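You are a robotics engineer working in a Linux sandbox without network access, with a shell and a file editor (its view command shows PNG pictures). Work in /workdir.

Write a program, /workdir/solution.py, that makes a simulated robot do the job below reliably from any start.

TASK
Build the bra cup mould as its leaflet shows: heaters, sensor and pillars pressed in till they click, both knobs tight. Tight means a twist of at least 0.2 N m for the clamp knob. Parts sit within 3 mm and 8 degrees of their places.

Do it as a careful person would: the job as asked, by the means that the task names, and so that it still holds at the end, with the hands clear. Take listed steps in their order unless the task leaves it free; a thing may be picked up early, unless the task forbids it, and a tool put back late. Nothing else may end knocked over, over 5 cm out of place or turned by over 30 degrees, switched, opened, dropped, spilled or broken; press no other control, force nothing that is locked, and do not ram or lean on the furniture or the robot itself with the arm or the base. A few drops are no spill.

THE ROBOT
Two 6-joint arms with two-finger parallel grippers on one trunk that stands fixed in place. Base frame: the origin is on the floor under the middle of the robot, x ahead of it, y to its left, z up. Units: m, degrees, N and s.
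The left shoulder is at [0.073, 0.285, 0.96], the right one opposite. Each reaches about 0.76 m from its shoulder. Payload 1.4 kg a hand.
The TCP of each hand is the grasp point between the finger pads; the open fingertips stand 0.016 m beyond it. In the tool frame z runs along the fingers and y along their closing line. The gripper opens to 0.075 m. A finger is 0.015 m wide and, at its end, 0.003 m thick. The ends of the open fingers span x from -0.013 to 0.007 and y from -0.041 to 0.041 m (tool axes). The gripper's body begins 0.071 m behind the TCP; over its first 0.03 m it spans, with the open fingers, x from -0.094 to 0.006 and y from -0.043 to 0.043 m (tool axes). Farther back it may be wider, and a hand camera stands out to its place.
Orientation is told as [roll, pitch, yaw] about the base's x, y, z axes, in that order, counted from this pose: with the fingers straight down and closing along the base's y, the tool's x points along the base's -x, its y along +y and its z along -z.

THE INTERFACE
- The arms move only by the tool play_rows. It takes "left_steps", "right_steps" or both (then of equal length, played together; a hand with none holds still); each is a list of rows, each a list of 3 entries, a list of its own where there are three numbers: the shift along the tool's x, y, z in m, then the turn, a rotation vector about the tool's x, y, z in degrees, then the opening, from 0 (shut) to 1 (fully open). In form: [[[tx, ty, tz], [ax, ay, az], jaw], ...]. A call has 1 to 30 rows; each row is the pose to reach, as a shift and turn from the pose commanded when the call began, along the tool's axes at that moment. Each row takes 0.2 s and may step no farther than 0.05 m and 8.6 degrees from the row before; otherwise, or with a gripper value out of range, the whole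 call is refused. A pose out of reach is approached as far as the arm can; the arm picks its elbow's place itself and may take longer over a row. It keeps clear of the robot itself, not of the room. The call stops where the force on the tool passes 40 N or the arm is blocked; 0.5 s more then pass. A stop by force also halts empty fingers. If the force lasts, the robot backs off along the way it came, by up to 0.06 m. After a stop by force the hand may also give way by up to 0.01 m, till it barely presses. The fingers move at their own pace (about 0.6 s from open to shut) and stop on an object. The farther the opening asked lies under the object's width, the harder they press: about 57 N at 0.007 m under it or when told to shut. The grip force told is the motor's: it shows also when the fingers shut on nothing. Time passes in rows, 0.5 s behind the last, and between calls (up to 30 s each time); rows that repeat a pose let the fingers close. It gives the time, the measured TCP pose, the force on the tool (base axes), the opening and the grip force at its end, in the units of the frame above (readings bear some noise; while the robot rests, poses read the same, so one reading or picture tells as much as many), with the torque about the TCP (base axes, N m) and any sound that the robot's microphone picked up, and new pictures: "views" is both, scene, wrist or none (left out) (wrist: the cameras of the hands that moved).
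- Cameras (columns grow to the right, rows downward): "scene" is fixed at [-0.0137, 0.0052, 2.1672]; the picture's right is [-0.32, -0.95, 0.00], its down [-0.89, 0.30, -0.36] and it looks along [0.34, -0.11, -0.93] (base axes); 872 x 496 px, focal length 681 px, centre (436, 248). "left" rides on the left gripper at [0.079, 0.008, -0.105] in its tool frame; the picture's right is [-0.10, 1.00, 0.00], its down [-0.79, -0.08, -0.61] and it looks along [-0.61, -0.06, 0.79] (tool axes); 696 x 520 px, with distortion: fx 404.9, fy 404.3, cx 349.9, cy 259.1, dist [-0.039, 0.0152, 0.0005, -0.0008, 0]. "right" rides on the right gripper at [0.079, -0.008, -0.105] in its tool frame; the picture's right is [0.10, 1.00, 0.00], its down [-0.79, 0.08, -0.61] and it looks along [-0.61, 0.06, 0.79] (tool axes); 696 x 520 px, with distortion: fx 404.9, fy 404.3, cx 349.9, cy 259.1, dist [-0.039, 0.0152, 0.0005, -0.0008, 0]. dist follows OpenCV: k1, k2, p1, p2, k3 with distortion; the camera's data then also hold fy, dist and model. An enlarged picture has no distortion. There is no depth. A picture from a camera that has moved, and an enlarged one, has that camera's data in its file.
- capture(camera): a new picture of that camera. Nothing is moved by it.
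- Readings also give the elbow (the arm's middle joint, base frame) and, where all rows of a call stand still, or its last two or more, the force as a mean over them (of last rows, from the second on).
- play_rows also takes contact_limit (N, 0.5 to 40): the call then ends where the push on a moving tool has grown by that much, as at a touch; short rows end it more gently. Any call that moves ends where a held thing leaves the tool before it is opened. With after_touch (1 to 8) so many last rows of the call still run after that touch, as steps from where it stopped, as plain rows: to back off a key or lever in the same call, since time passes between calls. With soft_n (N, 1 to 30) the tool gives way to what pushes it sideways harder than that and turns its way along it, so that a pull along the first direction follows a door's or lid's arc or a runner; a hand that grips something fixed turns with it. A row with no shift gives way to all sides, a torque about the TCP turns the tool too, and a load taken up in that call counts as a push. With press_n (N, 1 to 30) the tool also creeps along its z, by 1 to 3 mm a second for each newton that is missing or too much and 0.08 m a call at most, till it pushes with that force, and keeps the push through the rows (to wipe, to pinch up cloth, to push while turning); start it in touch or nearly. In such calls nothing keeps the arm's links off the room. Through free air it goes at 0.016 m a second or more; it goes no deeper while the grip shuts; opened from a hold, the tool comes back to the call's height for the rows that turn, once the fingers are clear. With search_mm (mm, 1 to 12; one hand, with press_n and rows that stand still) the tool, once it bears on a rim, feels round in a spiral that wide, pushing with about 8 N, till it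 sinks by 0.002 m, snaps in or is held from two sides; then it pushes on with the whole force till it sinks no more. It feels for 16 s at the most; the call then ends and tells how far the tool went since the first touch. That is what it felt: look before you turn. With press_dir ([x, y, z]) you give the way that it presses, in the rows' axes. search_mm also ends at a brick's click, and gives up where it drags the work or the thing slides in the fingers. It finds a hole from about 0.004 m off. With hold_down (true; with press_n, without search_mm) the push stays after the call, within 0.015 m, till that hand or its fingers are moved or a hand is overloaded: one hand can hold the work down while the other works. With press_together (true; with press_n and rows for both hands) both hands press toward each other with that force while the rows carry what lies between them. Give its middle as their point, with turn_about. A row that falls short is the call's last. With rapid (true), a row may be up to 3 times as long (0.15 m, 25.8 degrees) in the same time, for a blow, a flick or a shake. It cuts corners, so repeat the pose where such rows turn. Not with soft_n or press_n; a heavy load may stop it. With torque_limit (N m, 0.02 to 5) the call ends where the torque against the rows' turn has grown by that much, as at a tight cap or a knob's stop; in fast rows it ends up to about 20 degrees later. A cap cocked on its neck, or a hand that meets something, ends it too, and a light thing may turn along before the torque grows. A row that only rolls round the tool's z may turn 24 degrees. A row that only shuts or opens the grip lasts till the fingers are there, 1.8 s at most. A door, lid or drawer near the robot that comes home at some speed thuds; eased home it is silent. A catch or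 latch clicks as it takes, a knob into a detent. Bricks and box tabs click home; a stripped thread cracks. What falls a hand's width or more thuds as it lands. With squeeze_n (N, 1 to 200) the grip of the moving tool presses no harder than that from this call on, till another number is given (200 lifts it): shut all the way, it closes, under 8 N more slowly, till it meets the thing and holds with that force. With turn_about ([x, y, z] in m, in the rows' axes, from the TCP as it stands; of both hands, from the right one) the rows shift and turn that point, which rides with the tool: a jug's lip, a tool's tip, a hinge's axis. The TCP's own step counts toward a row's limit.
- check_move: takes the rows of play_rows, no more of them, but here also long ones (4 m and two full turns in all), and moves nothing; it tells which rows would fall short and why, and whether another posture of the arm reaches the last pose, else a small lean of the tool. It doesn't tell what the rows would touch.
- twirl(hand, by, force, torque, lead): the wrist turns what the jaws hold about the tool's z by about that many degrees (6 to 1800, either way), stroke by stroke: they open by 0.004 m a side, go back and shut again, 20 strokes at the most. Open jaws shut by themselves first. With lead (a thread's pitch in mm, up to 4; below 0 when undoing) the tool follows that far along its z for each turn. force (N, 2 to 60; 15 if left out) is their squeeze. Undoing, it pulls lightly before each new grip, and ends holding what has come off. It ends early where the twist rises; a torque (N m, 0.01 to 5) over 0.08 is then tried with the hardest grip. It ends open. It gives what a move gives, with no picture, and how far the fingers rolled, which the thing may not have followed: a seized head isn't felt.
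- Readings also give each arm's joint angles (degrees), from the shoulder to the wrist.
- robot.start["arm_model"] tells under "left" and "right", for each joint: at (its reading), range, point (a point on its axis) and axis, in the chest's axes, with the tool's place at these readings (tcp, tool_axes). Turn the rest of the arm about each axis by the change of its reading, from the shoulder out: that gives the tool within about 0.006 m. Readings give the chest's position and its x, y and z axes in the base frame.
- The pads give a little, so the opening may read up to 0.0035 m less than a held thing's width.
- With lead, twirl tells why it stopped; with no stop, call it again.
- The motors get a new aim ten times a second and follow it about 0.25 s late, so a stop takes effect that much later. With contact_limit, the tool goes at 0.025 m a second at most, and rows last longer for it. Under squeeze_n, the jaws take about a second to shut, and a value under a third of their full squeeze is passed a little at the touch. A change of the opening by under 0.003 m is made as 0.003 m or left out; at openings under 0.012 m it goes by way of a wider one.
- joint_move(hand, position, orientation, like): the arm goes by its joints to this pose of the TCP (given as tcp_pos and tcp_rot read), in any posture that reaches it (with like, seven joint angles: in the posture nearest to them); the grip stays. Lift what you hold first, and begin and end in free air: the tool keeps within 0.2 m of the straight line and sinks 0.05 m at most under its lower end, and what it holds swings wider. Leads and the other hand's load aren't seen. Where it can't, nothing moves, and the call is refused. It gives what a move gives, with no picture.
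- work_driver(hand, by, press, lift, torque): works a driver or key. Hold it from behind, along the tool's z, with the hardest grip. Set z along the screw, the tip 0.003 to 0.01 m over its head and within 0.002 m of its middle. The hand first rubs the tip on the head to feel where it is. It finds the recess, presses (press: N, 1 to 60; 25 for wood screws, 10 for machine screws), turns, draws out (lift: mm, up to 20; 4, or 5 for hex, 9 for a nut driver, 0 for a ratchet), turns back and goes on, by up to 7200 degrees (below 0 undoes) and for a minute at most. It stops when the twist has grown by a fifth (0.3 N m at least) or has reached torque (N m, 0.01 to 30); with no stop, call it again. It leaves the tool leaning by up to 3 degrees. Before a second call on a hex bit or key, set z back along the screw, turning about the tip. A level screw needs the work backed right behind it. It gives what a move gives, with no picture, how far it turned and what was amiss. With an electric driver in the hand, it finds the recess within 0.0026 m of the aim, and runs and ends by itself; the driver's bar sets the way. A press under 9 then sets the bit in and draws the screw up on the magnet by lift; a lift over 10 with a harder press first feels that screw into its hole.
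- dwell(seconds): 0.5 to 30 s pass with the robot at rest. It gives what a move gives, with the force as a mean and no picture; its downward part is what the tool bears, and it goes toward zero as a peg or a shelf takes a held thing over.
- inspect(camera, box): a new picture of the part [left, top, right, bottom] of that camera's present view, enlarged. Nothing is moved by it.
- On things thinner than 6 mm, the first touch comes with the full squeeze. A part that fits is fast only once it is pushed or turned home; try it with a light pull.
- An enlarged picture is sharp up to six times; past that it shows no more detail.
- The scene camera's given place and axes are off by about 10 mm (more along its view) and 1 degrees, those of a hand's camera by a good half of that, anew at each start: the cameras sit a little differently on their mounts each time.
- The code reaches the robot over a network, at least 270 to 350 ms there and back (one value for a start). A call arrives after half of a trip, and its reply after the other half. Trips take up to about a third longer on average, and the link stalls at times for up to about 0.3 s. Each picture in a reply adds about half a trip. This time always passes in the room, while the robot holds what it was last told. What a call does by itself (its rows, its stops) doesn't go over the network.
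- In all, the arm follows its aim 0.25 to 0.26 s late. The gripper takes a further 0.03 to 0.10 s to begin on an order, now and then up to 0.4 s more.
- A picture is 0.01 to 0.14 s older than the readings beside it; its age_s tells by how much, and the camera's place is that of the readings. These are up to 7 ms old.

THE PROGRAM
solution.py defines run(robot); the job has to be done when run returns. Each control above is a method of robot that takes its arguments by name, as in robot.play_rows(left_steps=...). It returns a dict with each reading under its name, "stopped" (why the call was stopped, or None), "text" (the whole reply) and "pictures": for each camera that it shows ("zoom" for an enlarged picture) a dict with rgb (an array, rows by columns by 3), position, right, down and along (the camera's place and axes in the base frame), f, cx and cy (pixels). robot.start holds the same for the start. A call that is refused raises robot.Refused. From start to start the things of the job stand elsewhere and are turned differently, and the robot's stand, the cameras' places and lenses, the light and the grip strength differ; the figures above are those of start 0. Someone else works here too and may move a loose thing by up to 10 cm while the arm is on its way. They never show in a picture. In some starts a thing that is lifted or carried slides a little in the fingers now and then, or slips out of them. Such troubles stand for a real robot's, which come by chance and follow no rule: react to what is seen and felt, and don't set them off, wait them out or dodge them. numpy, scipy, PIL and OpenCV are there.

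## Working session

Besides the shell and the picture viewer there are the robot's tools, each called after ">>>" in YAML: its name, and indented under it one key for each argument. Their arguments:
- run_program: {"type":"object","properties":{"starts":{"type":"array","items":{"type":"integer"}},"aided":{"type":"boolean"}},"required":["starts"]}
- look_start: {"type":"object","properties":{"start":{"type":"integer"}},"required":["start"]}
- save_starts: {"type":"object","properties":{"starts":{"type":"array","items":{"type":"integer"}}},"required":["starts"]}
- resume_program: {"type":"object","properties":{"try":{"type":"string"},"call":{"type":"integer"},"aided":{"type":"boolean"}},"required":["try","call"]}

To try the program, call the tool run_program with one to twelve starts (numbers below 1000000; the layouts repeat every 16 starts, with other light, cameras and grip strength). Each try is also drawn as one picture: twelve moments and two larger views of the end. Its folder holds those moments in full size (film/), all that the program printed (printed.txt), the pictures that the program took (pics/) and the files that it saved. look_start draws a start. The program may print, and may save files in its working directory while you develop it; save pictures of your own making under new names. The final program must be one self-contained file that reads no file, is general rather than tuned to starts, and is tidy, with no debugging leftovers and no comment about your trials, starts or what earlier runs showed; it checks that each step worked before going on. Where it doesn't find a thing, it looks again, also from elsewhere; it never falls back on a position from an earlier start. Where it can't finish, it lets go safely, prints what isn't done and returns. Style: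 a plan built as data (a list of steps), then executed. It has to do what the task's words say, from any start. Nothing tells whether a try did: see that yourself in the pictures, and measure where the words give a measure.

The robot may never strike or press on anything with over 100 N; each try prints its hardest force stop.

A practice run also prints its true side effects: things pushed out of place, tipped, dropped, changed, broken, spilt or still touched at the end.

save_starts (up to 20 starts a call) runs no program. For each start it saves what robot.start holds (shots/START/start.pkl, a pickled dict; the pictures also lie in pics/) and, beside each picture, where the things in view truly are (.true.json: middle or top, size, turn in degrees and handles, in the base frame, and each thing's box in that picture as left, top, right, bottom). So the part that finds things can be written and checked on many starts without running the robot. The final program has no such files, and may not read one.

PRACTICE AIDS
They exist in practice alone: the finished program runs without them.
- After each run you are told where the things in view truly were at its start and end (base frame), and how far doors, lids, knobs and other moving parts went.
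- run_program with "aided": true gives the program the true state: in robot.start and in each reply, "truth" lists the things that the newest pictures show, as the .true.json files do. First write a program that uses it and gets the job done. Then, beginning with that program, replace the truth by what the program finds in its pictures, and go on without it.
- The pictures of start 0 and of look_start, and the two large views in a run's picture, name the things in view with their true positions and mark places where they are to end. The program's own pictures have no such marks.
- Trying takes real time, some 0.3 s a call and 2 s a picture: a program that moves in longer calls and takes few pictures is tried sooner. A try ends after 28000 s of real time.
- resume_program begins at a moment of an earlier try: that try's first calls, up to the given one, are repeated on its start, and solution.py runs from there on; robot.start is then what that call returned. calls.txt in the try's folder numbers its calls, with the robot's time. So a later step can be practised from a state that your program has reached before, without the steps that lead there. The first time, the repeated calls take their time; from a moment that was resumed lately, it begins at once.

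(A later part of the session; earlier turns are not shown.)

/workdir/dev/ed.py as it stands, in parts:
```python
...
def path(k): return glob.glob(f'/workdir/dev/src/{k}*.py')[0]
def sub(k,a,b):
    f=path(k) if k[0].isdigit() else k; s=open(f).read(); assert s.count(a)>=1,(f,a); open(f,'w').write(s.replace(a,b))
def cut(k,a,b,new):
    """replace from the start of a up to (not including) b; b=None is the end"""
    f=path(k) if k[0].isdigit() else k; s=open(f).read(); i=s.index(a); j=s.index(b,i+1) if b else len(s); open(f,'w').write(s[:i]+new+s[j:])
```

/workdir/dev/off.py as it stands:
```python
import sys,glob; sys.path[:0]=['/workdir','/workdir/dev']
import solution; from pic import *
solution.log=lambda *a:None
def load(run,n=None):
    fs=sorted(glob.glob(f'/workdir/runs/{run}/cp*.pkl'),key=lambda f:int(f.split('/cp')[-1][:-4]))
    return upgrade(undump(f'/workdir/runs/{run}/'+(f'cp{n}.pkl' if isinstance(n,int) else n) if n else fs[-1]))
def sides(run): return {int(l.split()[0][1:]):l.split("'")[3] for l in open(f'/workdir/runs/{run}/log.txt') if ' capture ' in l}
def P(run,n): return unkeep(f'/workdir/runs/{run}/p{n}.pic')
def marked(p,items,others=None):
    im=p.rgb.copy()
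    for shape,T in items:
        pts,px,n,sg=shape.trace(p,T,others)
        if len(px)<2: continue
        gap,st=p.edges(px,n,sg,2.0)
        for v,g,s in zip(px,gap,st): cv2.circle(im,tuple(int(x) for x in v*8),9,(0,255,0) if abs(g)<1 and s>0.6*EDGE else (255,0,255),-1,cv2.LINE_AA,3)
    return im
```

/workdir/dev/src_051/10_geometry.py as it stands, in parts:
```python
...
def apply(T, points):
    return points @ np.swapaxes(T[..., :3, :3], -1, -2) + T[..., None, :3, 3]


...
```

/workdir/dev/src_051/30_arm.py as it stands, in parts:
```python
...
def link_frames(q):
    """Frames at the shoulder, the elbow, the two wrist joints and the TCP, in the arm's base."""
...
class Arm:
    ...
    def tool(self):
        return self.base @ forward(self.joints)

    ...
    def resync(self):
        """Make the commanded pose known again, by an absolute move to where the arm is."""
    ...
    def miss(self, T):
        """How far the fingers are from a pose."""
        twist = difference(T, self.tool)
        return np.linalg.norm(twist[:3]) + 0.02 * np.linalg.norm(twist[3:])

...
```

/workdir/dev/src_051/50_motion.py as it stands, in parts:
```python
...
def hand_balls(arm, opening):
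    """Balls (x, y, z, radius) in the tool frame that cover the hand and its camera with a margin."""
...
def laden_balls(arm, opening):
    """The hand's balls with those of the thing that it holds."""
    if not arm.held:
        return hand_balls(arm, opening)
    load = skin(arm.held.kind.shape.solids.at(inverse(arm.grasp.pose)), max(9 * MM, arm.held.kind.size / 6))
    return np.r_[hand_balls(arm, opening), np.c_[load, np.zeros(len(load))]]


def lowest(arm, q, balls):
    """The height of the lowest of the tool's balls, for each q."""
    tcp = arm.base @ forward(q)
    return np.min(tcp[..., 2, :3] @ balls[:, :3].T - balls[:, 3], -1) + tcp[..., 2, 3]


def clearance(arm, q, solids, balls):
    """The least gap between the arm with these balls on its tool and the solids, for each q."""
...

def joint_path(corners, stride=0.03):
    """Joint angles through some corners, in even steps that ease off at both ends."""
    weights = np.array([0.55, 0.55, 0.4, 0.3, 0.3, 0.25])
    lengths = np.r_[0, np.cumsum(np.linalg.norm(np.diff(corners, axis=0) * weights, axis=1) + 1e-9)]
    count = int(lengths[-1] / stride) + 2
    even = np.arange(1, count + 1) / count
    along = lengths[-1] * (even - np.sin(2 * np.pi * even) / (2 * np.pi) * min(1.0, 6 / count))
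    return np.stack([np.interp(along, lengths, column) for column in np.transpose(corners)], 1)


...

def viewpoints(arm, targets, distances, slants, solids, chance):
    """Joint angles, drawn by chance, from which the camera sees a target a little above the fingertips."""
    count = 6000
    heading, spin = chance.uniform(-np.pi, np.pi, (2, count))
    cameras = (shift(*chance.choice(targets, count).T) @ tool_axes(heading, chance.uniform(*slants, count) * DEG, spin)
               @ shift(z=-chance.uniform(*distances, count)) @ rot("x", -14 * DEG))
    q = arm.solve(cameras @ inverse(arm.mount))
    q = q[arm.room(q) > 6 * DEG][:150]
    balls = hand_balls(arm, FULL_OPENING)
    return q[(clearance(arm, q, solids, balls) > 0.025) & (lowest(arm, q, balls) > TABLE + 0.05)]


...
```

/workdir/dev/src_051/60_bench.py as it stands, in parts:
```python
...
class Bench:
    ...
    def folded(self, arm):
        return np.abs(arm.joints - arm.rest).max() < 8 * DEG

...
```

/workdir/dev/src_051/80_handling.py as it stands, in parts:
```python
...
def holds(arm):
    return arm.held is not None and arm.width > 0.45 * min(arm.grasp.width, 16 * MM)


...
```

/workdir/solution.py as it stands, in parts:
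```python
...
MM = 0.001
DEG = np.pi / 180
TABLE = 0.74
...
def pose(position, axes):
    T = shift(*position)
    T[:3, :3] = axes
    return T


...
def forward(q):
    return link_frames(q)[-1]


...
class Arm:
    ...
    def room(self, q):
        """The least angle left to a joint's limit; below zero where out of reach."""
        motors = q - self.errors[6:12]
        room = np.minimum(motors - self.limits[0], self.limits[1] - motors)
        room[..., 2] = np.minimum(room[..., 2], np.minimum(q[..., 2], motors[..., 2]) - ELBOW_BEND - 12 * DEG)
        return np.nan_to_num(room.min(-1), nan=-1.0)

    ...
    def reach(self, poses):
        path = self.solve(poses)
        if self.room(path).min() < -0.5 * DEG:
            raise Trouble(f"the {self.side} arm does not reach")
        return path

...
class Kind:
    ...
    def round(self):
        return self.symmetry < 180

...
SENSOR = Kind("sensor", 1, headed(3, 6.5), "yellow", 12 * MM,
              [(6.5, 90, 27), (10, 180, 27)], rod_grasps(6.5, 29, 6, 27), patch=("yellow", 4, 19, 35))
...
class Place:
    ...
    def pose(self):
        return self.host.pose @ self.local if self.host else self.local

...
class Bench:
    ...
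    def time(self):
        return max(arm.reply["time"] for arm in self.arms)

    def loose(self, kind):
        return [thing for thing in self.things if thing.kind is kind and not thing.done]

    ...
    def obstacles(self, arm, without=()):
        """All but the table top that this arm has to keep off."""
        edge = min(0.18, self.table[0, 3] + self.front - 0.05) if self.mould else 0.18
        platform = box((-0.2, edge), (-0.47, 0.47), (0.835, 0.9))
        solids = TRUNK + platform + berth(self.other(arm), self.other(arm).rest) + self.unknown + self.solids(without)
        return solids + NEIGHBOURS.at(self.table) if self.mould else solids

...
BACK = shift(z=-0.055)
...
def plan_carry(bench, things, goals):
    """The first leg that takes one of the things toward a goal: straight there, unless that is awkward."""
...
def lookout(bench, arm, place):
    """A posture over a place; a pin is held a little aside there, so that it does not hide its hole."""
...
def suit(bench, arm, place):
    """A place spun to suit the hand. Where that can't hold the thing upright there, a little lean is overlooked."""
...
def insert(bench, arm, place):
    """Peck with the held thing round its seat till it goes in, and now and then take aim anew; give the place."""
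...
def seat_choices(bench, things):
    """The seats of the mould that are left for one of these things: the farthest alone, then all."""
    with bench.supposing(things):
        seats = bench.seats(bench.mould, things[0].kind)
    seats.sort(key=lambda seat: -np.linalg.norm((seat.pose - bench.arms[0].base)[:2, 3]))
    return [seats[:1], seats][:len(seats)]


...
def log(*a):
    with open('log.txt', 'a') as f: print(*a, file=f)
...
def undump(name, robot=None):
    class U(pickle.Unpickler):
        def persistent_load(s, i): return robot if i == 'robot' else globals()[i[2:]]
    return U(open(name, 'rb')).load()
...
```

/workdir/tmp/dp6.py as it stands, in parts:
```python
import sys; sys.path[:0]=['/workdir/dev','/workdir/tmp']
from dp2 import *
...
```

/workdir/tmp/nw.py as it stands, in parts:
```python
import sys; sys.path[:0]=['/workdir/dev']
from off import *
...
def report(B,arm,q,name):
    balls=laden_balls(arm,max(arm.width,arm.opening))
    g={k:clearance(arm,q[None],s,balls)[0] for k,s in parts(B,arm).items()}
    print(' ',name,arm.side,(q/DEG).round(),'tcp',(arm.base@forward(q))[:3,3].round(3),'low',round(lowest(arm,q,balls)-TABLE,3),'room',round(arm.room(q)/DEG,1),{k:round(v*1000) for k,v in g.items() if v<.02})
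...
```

```bash
cd /workdir; cat dev/ed.py; cat > tmp/e1.py <<'EOF'
import sys; sys.path.insert(0,'/workdir/dev')
from ed import *
cut('50','def joint_path(','def viewpoints(','''JOINT_WEIGHTS = np.array([0.55, 0.55, 0.4, 0.3, 0.3, 0.25])  # about how far each joint moves the hand


def joint_path(corners, stride=0.03):
    """Joint angles through some corners, in even steps that ease off at both ends."""
    lengths = np.r_[0, np.cumsum(np.linalg.norm(np.diff(corners, axis=0) * JOINT_WEIGHTS, axis=1) + 1e-9)]
    count = int(lengths[-1] / stride) + 2
    even = np.arange(1, count + 1) / count
    along = lengths[-1] * (even - np.sin(2 * np.pi * even) / (2 * np.pi) * min(1.0, 6 / count))
    return np.stack([np.interp(along, lengths, column) for column in np.transpose(corners)], 1)


def explore(ends, rest, margins, chance):
    """The corners of a way between two postures, found by growing a tree of ways from each; or None."""
    def free_part(a, b):
        line = joint_path([a, b], 0.014)
        blocked = np.flatnonzero(margins(line) < -slack)
        return (line[:blocked[0] * 3 // 4], False) if len(blocked) else (line, True)

    def grow(tree, target):
        way = min(tree, key=lambda way: np.linalg.norm((way[-1] - target) * JOINT_WEIGHTS))
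        line, arrives = free_part(way[-1], target)
        if len(line) > 1:
            tree.append(np.r_[way, line[-1:]])
        return arrives

    trees = [[q[None]] for q in ends]
    for count, slack in enumerate(np.linspace(1 * MM, 10 * MM, 500)):
        one, other = trees[count % 2], trees[1 - count % 2]
        tip = one[chance.integers(len(one))][-1]
        grow(one, tip + (rest - tip) * chance.uniform(0, 0.5) * (count % 4 < 2) + chance.normal(size=6) * 0.07 / JOINT_WEIGHTS)
        if grow(other, one[-1][-1]):
            corners, kept = np.r_[trees[0][-1], trees[1][-1][::-1]], [0]
            for k in range(1, len(corners) - 1):
                if not free_part(corners[kept[-1]], corners[k + 1])[1]:
                    kept.append(k)
            return corners[kept + [-1]]
    return None


def route(arm, start, goal, solids, balls, chance):
    """A joint path that keeps clear, by lifting at the shoulder, folding the arm or swerving on the way."""
    def detours(q):
        lifted = [q - [0, angle * DEG, 0, 0, 0, 0] for angle in (0, 5, 11, 20)]
        return lifted + [q + share * (arm.rest - q) * [0, 1, 1, 1, 1, 0] for share in (0.5, 1.0)]

    def margins(path, slope=0.2):
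        """How much more room each posture has than it needs, which grows by a slope away from the ends."""
        away = np.linalg.norm(forward(path)[:, None, :3, 3] - forward(ends)[:, :3, 3], axis=2)
        spare = lowest(arm, path, balls) - np.minimum((end_heights + 0.5 * np.maximum(away - 0.02, 0)).min(1), TABLE + 0.07)
        gaps = clearance(arm, path, solids, balls) - np.minimum((end_gaps + np.multiply.outer(slope, away)).min(-1), 0.02)
        return np.where(arm.room(path) < min(0.0, arm.room(ends).min()) - 0.01 * DEG, -1.0, np.minimum(spare, gaps))

    ends, ups, downs = np.array([start, goal]), detours(start), detours(goal)
    end_gaps, end_heights = clearance(arm, ends, solids, balls) - 2 * MM, lowest(arm, ends, balls) - 3 * MM
    pairs = sorted(itertools.product(range(6), repeat=2), key=sum)
    ways = [[ups[a], downs[b]] for a, b in pairs] + [[ups[a], arm.rest, downs[b]] for a, b in pairs[:10]]
    ways += [[ups[a], (ups[k] + downs[k]) / 2 + chance.normal(size=6) * (8 + 3 * k) * DEG, downs[b] + chance.normal(size=6) * 2 * b * DEG]
             for a, b, k in chance.integers([3, 3, 5], size=(55, 3))]
    best, best_merit = None, -np.inf
    for count, way in enumerate(ways):
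        handicap, corners = count * 0.1 * MM, np.array([start, *way, goal])
        if best_merit >= -handicap:
            break
        if arm.room(corners).min() >= min(0.0, arm.room(ends).min()):
            least, ample = margins(joint_path(corners, 0.014), [0.2, 0.45]).min(1)
            if least > -0.01 and min(ample, 0.0) - handicap > best_merit:
                best, best_merit = corners, min(ample, 0.0) - handicap
    if best is None:
        best = explore(ends, arm.rest, margins, chance)
        log("explored", arm.side, None if best is None else len(best))  # dev
    return None if best is None else joint_path(best)


''')
EOF
python3 tmp/e1.py; grep -n "def viewpoints" -B3 dev/src/50_motion.py; dev/x.sh 22
cat > tmp/nw2.py <<'EOF'
import sys; sys.path[:0]=['/workdir/dev','/workdir/tmp']
from off import *
import solution as S, time
from nw import report
S.log=lambda *a: print('   ',*a) if a[0]=='explored' else None
def test(B,arm,goal,opening):
    report(B,arm,arm.joints,'now'); report(B,arm,goal,'goal')
    balls=laden_balls(arm,max(arm.width,opening)); solids=B.obstacles(arm)
    for k in range(3):
        t=time.time(); p=route(arm,arm.joints,goal,solids,balls,np.random.default_rng(k))
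        print('   ->',None if p is None else (len(p),(clearance(arm,p,solids,balls)*1000).round().astype(int).tolist()),round(time.time()-t,1))
for n in (387,405):
    B=undump(f'runs/051_start44/end{n}.pkl'); arm=B.arms[1]; test(B,arm,arm.rest,arm.opening)
for n in (332,352):
    B=undump(f'runs/051_start48/end{n}.pkl'); arm=B.arms[1]
    th=arm.held
    for goals in seat_choices(B,[th])[-1]:
        try: pl=suit(B,arm,goals)
        except Trouble: continue
        test(B,arm,lookout(B,arm,pl),arm.opening)
for n in (503,511):
    B=undump(f'runs/051_start56/end{n}.pkl'); th=B.loose(SENSOR)[0]
    leg=plan_carry(B,[th],seat_choices(B,[th])[0]); arm=leg.arm
    print(n,leg.arm.side, len(leg.stands), (th.middle*1000).round())
    test(B,arm,arm.reach(th.pose@leg.spin@leg.grasp.pose@BACK),leg.grasp.opening)
EOF
timeout 500 python3 tmp/nw2.py
```

```text
import glob
def path(k): return glob.glob(f'/workdir/dev/src/{k}*.py')[0]
def sub(k,a,b):
    f=path(k) if k[0].isdigit() else k; s=open(f).read(); assert s.count(a)>=1,(f,a); open(f,'w').write(s.replace(a,b))
def cut(k,a,b,new):
    """replace from the start of a up to (not including) b; b=None is the end"""
    f=path(k) if k[0].isdigit() else k; s=open(f).read(); i=s.index(a); j=s.index(b,i+1) if b else len(s); open(f,'w').write(s[:i]+new+s[j:])
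158-    return None if best is None else joint_path(best)
159-
160-
161:def viewpoints(arm, targets, distances, slants, solids, chance):
2917 lines
built
  now left [-71.  81.  29.  68. -42.  96.] tcp [ 0.38 -0.17  0.81] low 0.035 room 3.7 {'platform': 17, 'berth': 16, 'berthnow': 18}
  goal left [-14. -37. 106.  79.  18.  30.] tcp [0.21 0.23 1.09] low 0.335 room 6.4 {}
    explored left 5
   -> (56, [16, 15, 15, 15, 14, 14, 14, 14, 13, 22, 18, 19, 23, 29, 29, 30, 30, 30, 30, 30, 30, 30, 30, 30, 30, 30, 30, 30, 30, 30, 30, 30, 30, 30, 30, 30, 30, 30, 30, 30, 30, 30, 30, 30, 30, 30, 30, 30, 30, 30, 30, 30, 30, 30, 30, 30]) 15.4
    explored left 4
   -> (54, [17, 17, 18, 18, 18, 18, 19, 19, 19, 19, 20, 24, 30, 30, 30, 30, 30, 30, 30, 30, 30, 30, 30, 30, 30, 30, 30, 30, 30, 30, 30, 30, 30, 30, 30, 30, 30, 30, 30, 30, 30, 30, 30, 30, 30, 30, 30, 30, 30, 30, 30, 30, 30, 30]) 8.6
    explored left None
   -> None 17.6
  now left [-71.  80.  33.  63. -44.  96.] tcp [ 0.38 -0.17  0.8 ] low 0.032 room 7.6 {'platform': 15, 'berth': 19}
  goal left [-14. -37. 106.  79.  18.  30.] tcp [0.21 0.23 1.09] low 0.335 room 6.4 {}
    explored left 4
   -> (52, [19, 19, 19, 18, 18, 18, 18, 17, 17, 17, 18, 20, 25, 30, 30, 30, 30, 30, 30, 30, 30, 30, 30, 30, 30, 30, 30, 30, 30, 30, 30, 30, 30, 30, 30, 30, 30, 30, 30, 30, 30, 30, 30, 30, 30, 30, 30, 30, 30, 30, 30, 30]) 10.4
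    explored left 4
   -> (52, [21, 22, 23, 20, 21, 22, 19, 17, 17, 21, 30, 30, 30, 30, 30, 30, 30, 30, 30, 30, 30, 30, 30, 30, 30, 30, 30, 30, 30, 30, 30, 30, 30, 30, 30, 30, 30, 30, 30, 30, 30, 30, 30, 30, 30, 30, 30, 30, 30, 30, 30, 30]) 8.1
    explored left 4
   -> (52, [20, 21, 22, 23, 24, 24, 26, 27, 25, 26, 30, 30, 30, 30, 30, 30, 30, 30, 30, 30, 30, 30, 30, 30, 30, 30, 30, 30, 30, 30, 30, 30, 30, 30, 30, 30, 30, 30, 30, 30, 30, 30, 30, 30, 30, 30, 30, 30, 30, 30, 30, 30]) 3.7
  now left [-60.  72.  47.  22.  22.  23.] tcp [ 0.32 -0.27  0.77] low 0.011 room 20.3 {}
  goal left [-64.  69.  52.  50. -43. 104.] tcp [ 0.41 -0.13  0.82] low 0.043 room 13.9 {}
    explored left 5
   -> (37, [30, 30, 30, 29, 25, 25, 22, 20, 20, 21, 22, 23, 24, 25, 26, 23, 17, 23, 24, 18, 18, 22, 22, 29, 30, 30, 30, 30, 29, 27, 24, 22, 21, 21, 21, 21, 21]) 7.6
    explored left 5
   -> (39, [24, 23, 23, 25, 26, 22, 20, 19, 22, 25, 30, 30, 30, 30, 30, 30, 30, 30, 30, 30, 30, 30, 30, 30, 30, 30, 30, 30, 30, 30, 25, 22, 21, 20, 20, 20, 20, 20, 21]) 7.7
    explored left 5
   -> (30, [25, 25, 19, 19, 21, 23, 28, 30, 30, 30, 30, 30, 30, 30, 30, 30, 30, 28, 22, 19, 19, 19, 19, 19, 17, 19, 20, 20, 21, 21]) 12.6
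  now left [-61.  69.  54.  17.  20.  20.] tcp [ 0.31 -0.27  0.77] low 0.014 room 27.3 {}
  goal left [-65.  69.  52.  50. -43. 103.] tcp [ 0.41 -0.13  0.82] low 0.043 room 14.2 {}
    explored left 6
   -> (43, [20, 20, 26, 25, 24, 24, 27, 30, 30, 30, 30, 30, 30, 30, 30, 30, 30, 30, 30, 30, 30, 30, 30, 30, 30, 30, 30, 28, 23, 20, 18, 18, 20, 22, 25, 24, 21, 21, 23, 23, 22, 21, 21]) 8.2
    explored left 4
   -> (31, [27, 30, 30, 27, 25, 23, 22, 24, 30, 30, 30, 30, 28, 27, 26, 22, 24, 24, 24, 24, 25, 23, 20, 24, 25, 27, 26, 25, 23, 22, 21]) 10.0
    explored left 7
   -> (61, [21, 22, 20, 24, 22, 23, 22, 27, 30, 30, 30, 30, 30, 30, 30, 30, 30, 30, 30, 30, 30, 30, 30, 30, 30, 30, 30, 30, 30, 30, 30, 30, 30, 30, 30, 30, 30, 30, 30, 30, 30, 30, 30, 30, 30, 30, 30, 26, 18, 16, 19, 19, 18, 16, 16, 19, 21, 22, 22, 22, 21]) 12.6
503 left 2 [ 361. -194.  746.]
  now left [-69.  43. 101. -10. -32. -29.] tcp [ 0.32 -0.17  0.8 ] low 0.041 room 54.4 {'platform': 15}
  goal left [-70.  44. 102. -10. -32. -29.] tcp [ 0.31 -0.17  0.79] low 0.034 room 54.1 {'trunk': 19, 'platform': 5}
   -> (2, [10, 5]) 0.0
   -> (2, [10, 5]) 0.0
   -> (2, [10, 5]) 0.0
511 right 2 [ 362. -194.  746.]
  now right [ 45.  14. 145.   6.  44.  74.] tcp [ 0.31 -0.17  0.79] low 0.03 room 27.9 {'platform': 15}
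  goal right [ 49.  16. 146.   3.  51.  71.] tcp [ 0.31 -0.17  0.79] low 0.034 room 27.5 {'platform': 8}
   -> (4, [15, 16, 9, 8]) 0.0
   -> (4, [15, 16, 9, 8]) 0.0
   -> (4, [15, 16, 9, 8]) 0.0
```

```bash
cd /workdir; awk '/#49[0-9] /,/TROUBLE 511/' runs/051_start56/log.txt | cut -c1-330 | head -50
```

```text
   #490 t1547.1 play_rows l n1 p[0.3799, -0.145, 0.8482] F[0.5, -0.9, -0.7] w0.0745 g0.1 
   #491 t1548.1 play_rows l n1 p[0.3799, -0.1451, 0.8481] F[-1.0, -0.3, 0.5] w0.0745 g0.0 
SEARCH sensor 491
   #492 t1550.7 play_rows l n7 p[0.3652, -0.083, 0.89] F[0.0, -1.1, -1.3] w0.0745 g0.0 
   #493 capture {'camera': 'left'}
host plate 0.0 0 [0. 0. 0. 0. 0. 0.]
host rack 0.73 90 [-2.1  0.  -1.1  0.1 -0.  -0. ]
   #494 t1558.5 play_rows l n30 p[0.2596, 0.1839, 1.0809] F[0.4, 0.1, 1.8] w0.0745 g0.1 
   #495 t1561.0 play_rows l n8 p[0.2166, 0.2491, 1.0861] F[0.4, -1.0, 0.6] w0.0745 g0.1 
   #496 t1567.1 play_rows r n26 p[0.342, -0.174, 0.8299] F[0.0, -0.3, 0.7] w0.0745 g0.1 
   #497 capture {'camera': 'right'}
recheck sensor 0.79 0.77 80 1.0 [ 2.   0.8 -0.1 -0.  -0.1  0.3]
sift sensor 2.01 True [ 363. -193.  746.]
SEARCHED sensor 6 missing 0
plan sensor 5.0 14 0l12:0.8 1l12:1.4
   #498 t1574.5 play_rows r n26 p[0.2135, -0.2364, 1.0922] F[-0.4, 0.2, -1.8] w0.0745 g0.1 
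   #499 t1581.5 play_rows l n30 p[0.3641, -0.1049, 0.8944] F[-2.8, 2.7, -0.8] w0.0745 g0.1 
   #500 t1583.4 play_rows l n5 p[0.3465, -0.1511, 0.8422] F[-2.2, 2.4, -0.3] w0.0745 g0.0 
   #501 capture {'camera': 'left'}
recheck sensor 0.64 0.64 78 1.0 [-1.5 -0.2 -0.5 -0.  -0.   2.2]
   #502 t1593.8 play_rows l n30 p[0.3802, -0.1636, 0.8887] F[0.4, -0.3, 1.4] w0.0292 g0.0 
   #503 t1595.7 play_rows l n5 p[0.3125, -0.176, 0.8105] F[0.1, -0.7, 1.0] w0.0292 g0.1 left hand out of reach, approached as far as the arm can: row 5 (row 5: the arm would meet the robot's body; short by 0.011 m and 1.0 degrees)
TROUBLE 503 fit sensor 1 of 1 : the left arm finds no free way @ fit_part>move>carry>approach>travel>dropping>steer
   #504 t1596.7 play_rows l n1 p[0.3115, -0.171, 0.8054] F[0.8, 0.0, -0.3] w0.0292 g0.0 
   #505 t1597.8 play_rows l n1 p[0.3117, -0.1707, 0.8052] F[0.3, 1.0, 0.1] w0.0292 g0.1 
plan sensor 6.1 18 0r12:1.3 1r12:1.5
   #506 t1599.2 joint_move l n0 p[0.312, -0.1707, 0.8055] F[-0.4, -0.5, -0.4] w0.0292 g0.1 
   #507 t1606.9 play_rows l n30 p[0.3004, 0.2046, 1.0655] F[0.9, -0.7, 0.5] w0.0292 g0.2 
   #508 t1609.3 play_rows l n8 p[0.2153, 0.2516, 1.0848] F[-0.1, -0.4, -0.6] w0.0292 g0.1 
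   #509 t1615.6 play_rows r n27 p[0.3166, -0.1856, 0.8232] F[1.3, -0.8, 0.5] w0.0745 g0.1 
   #510 capture {'camera': 'right'}
recheck sensor 0.7 0.68 77 1.0 [ 1.1 -0.2 -0.4  0.   0.1 -1.7]
   #511 t1621.4 play_rows r n14 p[0.3099, -0.1754, 0.7878] F[-0.5, 1.0, 1.0] w0.0289 g0.1 right hand out of reach, approached as far as the arm can: row 12 (row 12: the arm would meet the robot's body; short by 0.002 m and 4.0 degrees)
TROUBLE 511 fit sensor 1 of 1 : the right arm finds no free way @ fit_part>move>carry>approach>travel>dropping>steer
```

```bash
cd /workdir; grep -H "would meet\|short by" runs/04[6-9]*/log.txt runs/05*/log.txt | sed 's/log.txt//; s/F\[[^]]*\]//; s/hand out of reach, approached as far as the arm can//' | cut -c1-230
```

```text
runs/046_start1/:   #1025 t2439.9 play_rows l n10 p[0.3891, -0.1783, 0.8863]  w0.0748 g0.1 left : row 8 (row 8: the arm would meet the other arm; short by 0.008 m and 5.0 degrees)
runs/046_start1/:   #1029 t2446.1 play_rows l n1 p[0.3913, -0.1816, 0.8882]  w0.0748 g0.1 left : row 1 (row 1: the arm would meet the other arm; short by 0.004 m and 1.0 degrees)
runs/046_start5/:   #796 t1601.2 play_rows r n11 p[0.3072, 0.2169, 0.9013]  w0.0275 g0.1 right : row 7 (row 7: the arm would meet the other arm; short by 0.011 m and 8.0 degrees)
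runs/046_start5/:   #797 t1602.3 play_rows r n1 p[0.3072, 0.217, 0.9014]  w0.0275 g0.1 right : row 1 (row 1: the arm would meet the other arm; short by 0.004 m and 0.0 degrees)
runs/046_start5/:   #798 t1603.4 play_rows r n1 p[0.3072, 0.217, 0.9014]  w0.0275 g0.1 right : row 1 (row 1: the arm would meet the other arm; short by 0.004 m and 0.0 degrees)
runs/046_start5/:   #799 t1604.5 play_rows r n1 p[0.3071, 0.2171, 0.9015]  w0.0275 g0.0 right : row 1 (row 1: the arm would meet the other arm; short by 0.004 m and 0.0 degrees)
runs/046_start5/:   #800 t1605.6 play_rows r n1 p[0.3071, 0.2172, 0.9015]  w0.0275 g0.0 right : row 1 (row 1: the arm would meet the other arm; short by 0.004 m and 0.0 degrees)
runs/046_start5/:   #801 t1606.7 play_rows r n1 p[0.3071, 0.2173, 0.9016]  w0.0275 g0.2 right : row 1 (row 1: the arm would meet the other arm; short by 0.004 m and 0.0 degrees)
runs/046_start5/:   #1165 t2392.4 play_rows l n12 p[0.3033, -0.3128, 0.8609]  w0.0477 g55.2 left : row 10 (row 10: the arm would meet the other arm; short by 0.01 m and 1.0 degrees)
runs/047_start7/:   #491 t1496.4 play_rows r n8 p[0.3255, -0.0198, 0.8087]  w0.0319 g0.1 right : row 8 (row 8: the arm would meet the robot's body; short by 0.007 m and 0.0 degrees)
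runs/048_start30/:   #362 t992.8 play_rows l n3 p[0.6626, 0.0173, 0.8468]  w0.0 g45.5 left : row 3 (row 3: the arm is stretched; short by 0.006 m and 1.0 degrees)
runs/049_start22/:   #296 t841.9 play_rows r n9 p[0.3261, 0.0369, 0.8048]  w0.0316 g0.1 right : row 8 (row 8: the arm would meet the robot's body; short by 0.005 m and 0.0 degrees)
runs/049_start23/:   #245 t720.3 play_rows r n9 p[0.3264, -0.0225, 0.8045]  w0.0315 g0.1 right : row 9 (row 9: the arm would meet the robot's body; short by 0.008 m and 0.0 degrees)
runs/049_start24/:   #820 t2113.2 play_rows l n6 p[0.4251, 0.0628, 0.8405]  w0.0441 g0.0 left : row 1 (row 1: the arm can't take that pose from this posture; short by 0.0 m and 4.0 degrees)
runs/049_start32/:   #289 t830.1 play_rows r n7 p[0.4127, -0.112, 0.7884]  w0.0145 g57.1 right : row 3 (row 3: the arm would meet the robot's body; short by 0.007 m and 2.0 degrees) | heard: snap | stopped in row 4 (right hand): t
runs/051_start39/:   #299 t877.3 play_rows r n9 p[0.3258, -0.0188, 0.8056]  w0.0324 g0.1 right : row 9 (row 9: the arm would meet the robot's body; short by 0.01 m and 0.0 degrees)
runs/051_start56/:   #503 t1595.7 play_rows l n5 p[0.3125, -0.176, 0.8105]  w0.0292 g0.1 left : row 5 (row 5: the arm would meet the robot's body; short by 0.011 m and 1.0 degrees)
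runs/051_start56/:   #511 t1621.4 play_rows r n14 p[0.3099, -0.1754, 0.7878]  w0.0289 g0.1 right : row 12 (row 12: the arm would meet the robot's body; short by 0.002 m and 4.0 degrees)
runs/051_start56/:   #522 t1670.0 play_rows l n11 p[0.3105, -0.1658, 0.8055]  w0.0216 g0.1 left : row 11 (row 11: the arm would meet the robot's body; short by 0.013 m and 1.0 degrees)
runs/051_start56/:   #530 t1700.1 play_rows l n20 p[0.3125, -0.1754, 0.8042]  w0.0292 g0.1 left : row 20 (row 20: the arm would meet the robot's body; short by 0.01 m and 3.0 degrees)
runs/051_start56/:   #538 t1726.0 play_rows r n20 p[0.3126, -0.1743, 0.7871]  w0.0289 g0.1 right : row 19 (row 19: the arm would meet the robot's body; short by 0.004 m and 5.0 degrees)
```

```bash
cd /workdir; cat > tmp/body.py <<'EOF'
import sys; sys.path[:0]=['/workdir/dev','/workdir/tmp']
from off import *
np.set_printoptions(precision=3,suppress=True)
for n in (503,511,522,530,538):
    B=undump(f'runs/051_start56/end{n}.pkl')
    arm=[a for a in B.arms if not B.folded(a)]
    arm=min(arm,key=lambda a:a.tool[2,3])
    edge=B.table[0,3]+B.front
    tcp=arm.given_base@forward(arm.motors)
    balls=hand_balls(arm,arm.width)
    for name,T,base,q in (('nominal',tcp,arm.given_base,arm.motors),('world',arm.tool,arm.base,arm.joints)):
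        pts=apply(T,balls[:,:3]); m=(pts[:,2]>0.83)
        k=np.argmin(np.where(m,pts[:,0]-balls[:,3],9))
        fr=[ (base@F)[:3,3] for F in link_frames(q)]
        print(n,arm.side,name,'table front',round(edge,3),'rear-most',(pts[k]).round(3),'ball',(balls[k]*1000).round(),'pitch',fr[2],'yaw',fr[3])
EOF
python3 tmp/body.py; tail -3 runs/051_start56/calls.txt | cut -c1-300; grep -n "#29[5-9] \|#30[0-3] " runs/051_start39/log.txt | cut -c1-260
```

```text
503 left nominal table front 0.261 rear-most [ 0.217 -0.118  0.941] ball [ -44.    0. -166.   36.] pitch [ 0.198 -0.067  0.991] yaw [ 0.217 -0.118  0.941]
503 left world table front 0.261 rear-most [ 0.225 -0.119  0.932] ball [ -44.    0. -166.   36.] pitch [ 0.206 -0.07   0.984] yaw [ 0.225 -0.119  0.932]
511 right nominal table front 0.261 rear-most [ 0.208 -0.117  0.835] ball [  46.   -5. -117.   12.] pitch [ 0.22  -0.143  1.006] yaw [ 0.232 -0.13   0.934]
511 right world table front 0.261 rear-most [ 0.235 -0.128  0.934] ball [ -44.    0. -166.   36.] pitch [ 0.221 -0.141  1.005] yaw [ 0.235 -0.128  0.934]
522 left nominal table front 0.261 rear-most [ 0.218 -0.112  0.94 ] ball [ -44.    0. -166.   36.] pitch [ 0.199 -0.063  0.992] yaw [ 0.218 -0.112  0.94 ]
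522 left world table front 0.261 rear-most [ 0.226 -0.113  0.931] ball [ -44.    0. -166.   36.] pitch [ 0.207 -0.066  0.985] yaw [ 0.226 -0.113  0.931]
530 left nominal table front 0.261 rear-most [ 0.221 -0.117  0.938] ball [ -44.    0. -166.   36.] pitch [ 0.202 -0.067  0.989] yaw [ 0.221 -0.117  0.938]
530 left world table front 0.261 rear-most [ 0.23  -0.118  0.929] ball [ -44.    0. -166.   36.] pitch [ 0.21  -0.071  0.982] yaw [ 0.23  -0.118  0.929]
538 right nominal table front 0.261 rear-most [ 0.209 -0.119  0.834] ball [  46.   -5. -117.   12.] pitch [ 0.221 -0.14   1.005] yaw [ 0.235 -0.127  0.933]
538 right world table front 0.261 rear-most [ 0.213 -0.115  0.833] ball [  46.   -5. -117.   12.] pitch [ 0.223 -0.138  1.004] yaw [ 0.237 -0.124  0.932]
536 1719.8 s play_rows
537 1720.1 s capture
538 1726.0 s play_rows
463:   #295 t868.5 play_rows r n5 p[0.3661, -0.0226, 0.7852] F[-4.7, -1.7, 10.4] w0.0144 g58.2 
465:   #296 t870.8 play_rows r n7 p[0.3661, -0.0224, 0.7855] F[0.4, -0.8, 0.8] w0.0144 g58.3 
467:   #297 t873.1 play_rows r n7 p[0.3647, -0.0228, 0.7793] F[-0.1, 0.9, 0.0] w0.0144 g57.9 heard: snap
470:   #298 t874.2 play_rows r n1 p[0.3644, -0.0221, 0.7797] F[-0.5, -2.1, -0.8] w0.0144 g57.6 
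471:   #299 t877.3 play_rows r n9 p[0.3258, -0.0188, 0.8056] F[1.5, 0.0, -0.8] w0.0324 g0.1 right hand out of reach, approached as far as the arm can: row 9 (row 9: the arm would meet the robot's body; short by 0.01 m and 0.0 degrees)
475:   #300 t882.8 joint_move r n0 p[0.3259, -0.0191, 0.8054] F[0.4, -0.9, 0.6] w0.0324 g0.2 
476:   #301 t889.8 play_rows r n30 p[0.5447, -0.1451, 0.9206] F[1.1, 1.8, 1.0] w0.0748 g0.1 
477:   #302 t891.5 play_rows r n4 p[0.5309, -0.1497, 0.8373] F[-3.1, -1.4, 0.4] w0.0748 g0.0 
478:   #303 capture {'camera': 'right'}
```

```bash
cd /workdir; cat > tmp/e2.py <<'EOF'
import sys; sys.path.insert(0,'/workdir/dev')
from ed import *
sub('60','''                except Trouble:
                    if arm.held:
                        raise
''','''                except Trouble:
                    if arm.miss(arm.base @ forward(goal)) < 16 * MM and (holds(arm) or not arm.held):
                        return arm.resync()
                    if arm.held:
                        raise
''')
EOF
python3 tmp/e2.py; grep -B14 "TROUBLE 166" runs/051_start48/log.txt | cut -c1-200; grep -H "TROUBLE" runs/04[89]*/log.txt runs/05*/log.txt | grep -i "missed\|slipped\|left the tool\|does not get to the" | grep -v injected | sed 's/log.txt//' | cut -c1-200; grep -n "class Thing" -A32 dev/src/45_finding.py; grep -n "def rested" -A14 dev/src/45_finding.py; grep -n "def refit" -A22 dev/src/45_finding.py
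```

```text
recheck heater 0.56 0.55 106 1.0 [-2.4 -0.1 -1.7 -0.1  0.1 -1. ]
   #158 t551.7 play_rows r n10 p[0.6219, -0.594, 0.8039] F[-2.3, 2.2, 0.0] w0.0531 g0.0 
   #159 capture {'camera': 'right'}
recheck heater 0.58 0.6 133 1.0 [ 5.5  0.9 -6.2 -0.4  0.5 -0.8]
plan heater 7.3 18 0r36:1.0 2r36:0.4
   #160 t557.3 play_rows r n7 p[0.6289, -0.6115, 0.8025] F[-2.1, 0.0, 1.3] w0.042 g0.0 
   #161 capture {'camera': 'right'}
recheck heater 0.51 0.61 155 1.0 [-1.5 -0.4 -4.7 -0.3  0.4  0.9]
   #162 t560.2 play_rows r n3 p[0.6539, -0.6081, 0.7852] F[-3.4, 2.1, 0.4] w0.042 g0.0 
   #163 t561.2 play_rows r n1 p[0.6534, -0.61, 0.7867] F[-0.4, -0.1, 0.2] w0.042 g0.1 
   #164 t562.3 play_rows r n1 p[0.6533, -0.6097, 0.786] F[-3.5, 1.0, 1.1] w0.042 g0.0 
   #165 t564.1 play_rows r n5 p[0.6725, -0.6061, 0.7667] F[-4.4, 1.6, -0.1] w0.042 g0.1 
seize heater right miss [-0.6 -1.   0.1  0.2 -0.2 -0.1] tilt 54
   #166 t567.5 play_rows r n1 p[0.6721, -0.6053, 0.7636] F[-3.0, 2.1, 0.3] w0.0006 g0.0 
TROUBLE 166 fetch the parts that lie out of the way : the fingers missed the heater @ fetch_strays>move_aside>move>carry>seize
runs/048_start28/:TROUBLE 500 fit die 1 of 2 : the left arm was stopped: stopped in row 6 (left hand): the held thing left the tool; the commanded pose is now the measured one @ fit_part>move>carry>pu
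runs/048_start30/:TROUBLE 129 fetch the parts that lie out of the way : the fingers missed the knob @ fetch_strays>move_aside>move>carry>seize
runs/048_start30/:TROUBLE 146 fetch the parts that lie out of the way : the fingers missed the knob @ fetch_strays>move_aside>move>carry>seize
runs/048_start30/:TROUBLE 163 fetch the parts that lie out of the way : the fingers missed the knob @ fetch_strays>move_aside>move>carry>seize
runs/048_start30/:TROUBLE 223 fetch the parts that lie out of the way : the fingers missed the knob @ fetch_strays>move_aside>move>carry>seize
runs/048_start30/:TROUBLE 244 fetch the parts that lie out of the way : the fingers missed the knob @ fetch_strays>move_aside>move>carry>seize
runs/048_start30/:TROUBLE 260 fetch the parts that lie out of the way : the fingers missed the knob @ fetch_strays>move_aside>move>carry>seize
runs/048_start30/:TROUBLE 279 fetch the parts that lie out of the way : the fingers missed the knob @ fetch_strays>move_aside>move>carry>seize
runs/048_start31/:TROUBLE 725 fit heater 4 of 4 : the fingers missed the heater @ fit_part>move>carry>seize
runs/048_start31/:TROUBLE 745 fit heater 4 of 4 : the fingers missed the heater @ fit_part>move>carry>seize
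runs/048_start31/:TROUBLE 763 fit heater 4 of 4 : the fingers missed the heater @ fit_part>move>carry>seize
runs/048_start31/:TROUBLE 945 fit heater 4 of 4 : the fingers missed the heater @ fit_part>move>carry>seize
runs/048_start31/:TROUBLE 1021 fit heater 4 of 4 : the fingers missed the heater @ fit_part>move>carry>seize
runs/048_start31/:TROUBLE 1039 fit heater 4 of 4 : the fingers missed the heater @ fit_part>move>carry>seize
runs/048_start31/:TROUBLE 1058 fit heater 4 of 4 : the fingers missed the heater @ fit_part>move>carry>seize
runs/048_start31/:TROUBLE 1212 fit heater 4 of 4 : the fingers missed the heater @ fit_part>move>carry>seize
runs/048_start31/:TROUBLE 1329 fit heater 4 of 4 : the fingers missed the heater @ fit_part>move>carry>seize
runs/048_start31/:TROUBLE 1351 fit heater 4 of 4 : the fingers missed the heater @ fit_part>move>carry>seize
runs/048_start31/:TROUBLE 1372 fit heater 4 of 4 : the fingers missed the heater @ fit_part>move>carry>seize
runs/048_start31/:TROUBLE 1386 fit heater 4 of 4 : the fingers missed the heater @ fit_part>move>carry>seize
runs/049_start19/:TROUBLE 128 fetch the parts that lie out of the way : the fingers missed the heater @ fetch_strays>move_aside>move>carry>seize
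runs/049_start22/:TROUBLE 506 fit die 2 of 2 : the left arm was stopped: stopped in row 5 (left hand): the held thing left the tool; the commanded pose is now the measured one @ fit_part>move>carry>pu
runs/049_start31/:TROUBLE 119 fetch the parts that lie out of the way : the hand does not get to the sensor @ fetch_strays>move_aside>move>carry>seize
runs/050_start3/:TROUBLE 371 pillar 3 : the hand does not get to the pillar @ fit_part>move>carry>seize
runs/050_start7/:TROUBLE 290 spring 1 : the spring has slipped out @ fit_part>move>carry>put>bring>take_aim>check_hold
runs/051_start36/:TROUBLE 478 fit spring 2 of 4 : the spring has slipped out @ fit_part>move>carry>put>bring>take_aim>check_hold
runs/051_start36/:TROUBLE 501 fit spring 2 of 4 : the right arm was stopped: stopped in row 5 (right hand): the held thing left the tool; the commanded pose is now the measured one @ fit_part>move>car
runs/051_start41/:TROUBLE 137 fetch the parts that lie out of the way : the right arm was stopped: stopped in row 6 (right hand): the held thing left the tool; the commanded pose is now the measured o
runs/051_start41/:TROUBLE 427 fit pillar 1 of 4 : the pillar has slipped out @ fit_part>move>carry>lifting>lift>check_hold
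runs/051_start41/:TROUBLE 663 fit spring 4 of 4 : the right arm was stopped: stopped in row 9 (right hand): the held thing left the tool; the commanded pose is now the measured one @ fit_part>move>car
runs/051_start42/:TROUBLE 727 fit pillar 1 of 4 : the pillar has slipped out @ fit_part>move>carry>lifting>lift>check_hold
runs/051_start46/:TROUBLE 458 fit pillar 3 of 4 : the pillar has slipped out @ fit_part>move>carry>lifting>lift>check_hold
runs/051_start48/:TROUBLE 166 fetch the parts that lie out of the way : the fingers missed the heater @ fetch_strays>move_aside>move>carry>seize
runs/051_start48/:TROUBLE 268 fit heater 1 of 4 : the right arm was stopped: stopped in row 6 (right hand): the held thing left the tool; the commanded pose is now the measured one @ fit_part>move>car
runs/051_start50/:TROUBLE 432 fit pillar 2 of 4 : the right arm was stopped: stopped in row 1 (right hand): the held thing left the tool; the commanded pose is now the measured one @ fit_part>move>car
163:class Thing:
164-    """A thing on the bench, with the merit of its sighting; it is sure once seen plainly, and lost when no longer there.
165-
166-    It may sit in a host; it is placed in its seat of the mould, and then done.
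167-    """
168-    kind: Kind
169-    pose: np.ndarray
170-    merit: float = 0.0
171-    host: "Thing" = None
172-    sure: bool = False
173-    placed: bool = False
174-    done: bool = False
175-    lost: bool = False
176-
177-    @property
178-    def solids(self):
179-        return self.kind.shape.solids.at(self.pose)
180-
181-    @property
182-    def middle(self):
183-        return (self.pose @ shift(z=self.kind.middle))[:3, 3]
184-
185-
186-@dataclass(eq=False)
187-class Place:
188-    """Where a thing may be put, on the table or so deep into a host, and what that costs."""
189-    local: np.ndarray
190-    depth: float = 0.0
191-    host: Thing = None
192-    cost: float = 0.0
193-
194-    @property
195-    def pose(self):
111:def rested(kind, T):
112-    """The pose nearest to T in which a small part lies or stands flat on the table or on the mould."""
113-    height, tilt, spot = nearest_rest(kind, T)
114-    x, y, z = (T @ shift(z=spot * MM))[:3, 3]
115-    level = min((TABLE, PLATE_TOP, FRAME_TOP), key=lambda level: abs(z - height * MM - level))
116-    return shift(x, y, level) @ rot("z", np.arctan2(T[1, 2], T[0, 2])) @ rest_pose(height, tilt, spot)
117-
118-
119-def refit(pictures, kind, start, others, scale=1.0, tries=4):
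120-    """The best of a few fits of a thing that lies near a pose."""
121-    twists, chance = slack_of(kind, scale), np.random.default_rng(0)
122-    best = fit_thing(pictures, kind, start, twists, 5 * MM * scale, others)
123-    for _ in range(tries - 1):
124-        nudged = moved(best.pose, twists @ chance.normal(size=6) * [1, 1, kind is DIE, kind is DIE, kind is DIE, 1])
125-        best = max(best, fit_thing(pictures, kind, nudged, twists, 3 * MM, others), key=lambda fit: fit.support)
119:def refit(pictures, kind, start, others, scale=1.0, tries=4):
120-    """The best of a few fits of a thing that lies near a pose."""
121-    twists, chance = slack_of(kind, scale), np.random.default_rng(0)
122-    best = fit_thing(pictures, kind, start, twists, 5 * MM * scale, others)
123-    for _ in range(tries - 1):
124-        nudged = moved(best.pose, twists @ chance.normal(size=6) * [1, 1, kind is DIE, kind is DIE, kind is DIE, 1])
125-        best = max(best, fit_thing(pictures, kind, nudged, twists, 3 * MM, others), key=lambda fit: fit.support)
126-    return best
127-
128-
129-def borne_out(pictures, kind, fit, others):
130-    """The merit of a fit, less as far as other pictures do not bear it out."""
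131-    fits = [fit] + [fit_thing([picture], kind, fit.pose, 0.7 * slack_of(kind), 3 * MM, others)
132-                    for picture in pictures if len(kind.shape.trace(picture, fit.pose, others)[0]) > 15]
133-    return fit.merit * np.average([f.support for f in fits], weights=[f.count for f in fits]) / fit.support
134-
135-
136-def headings_of(kind, tilt, place):
137-    """The headings to try for a thing that rests with a tilt. The top of a lying pillar is its end toward an arm."""
138-    if kind is PILLAR and tilt:
139-        return np.arctan2(np.copysign(0.3, place[1]) - place[1], -place[0]) + np.arange(-87, 90, 6) * DEG
140-    return np.arange(0, 360, 4 if not kind.round else 15 if tilt % 180 else 360) * DEG
141-
```

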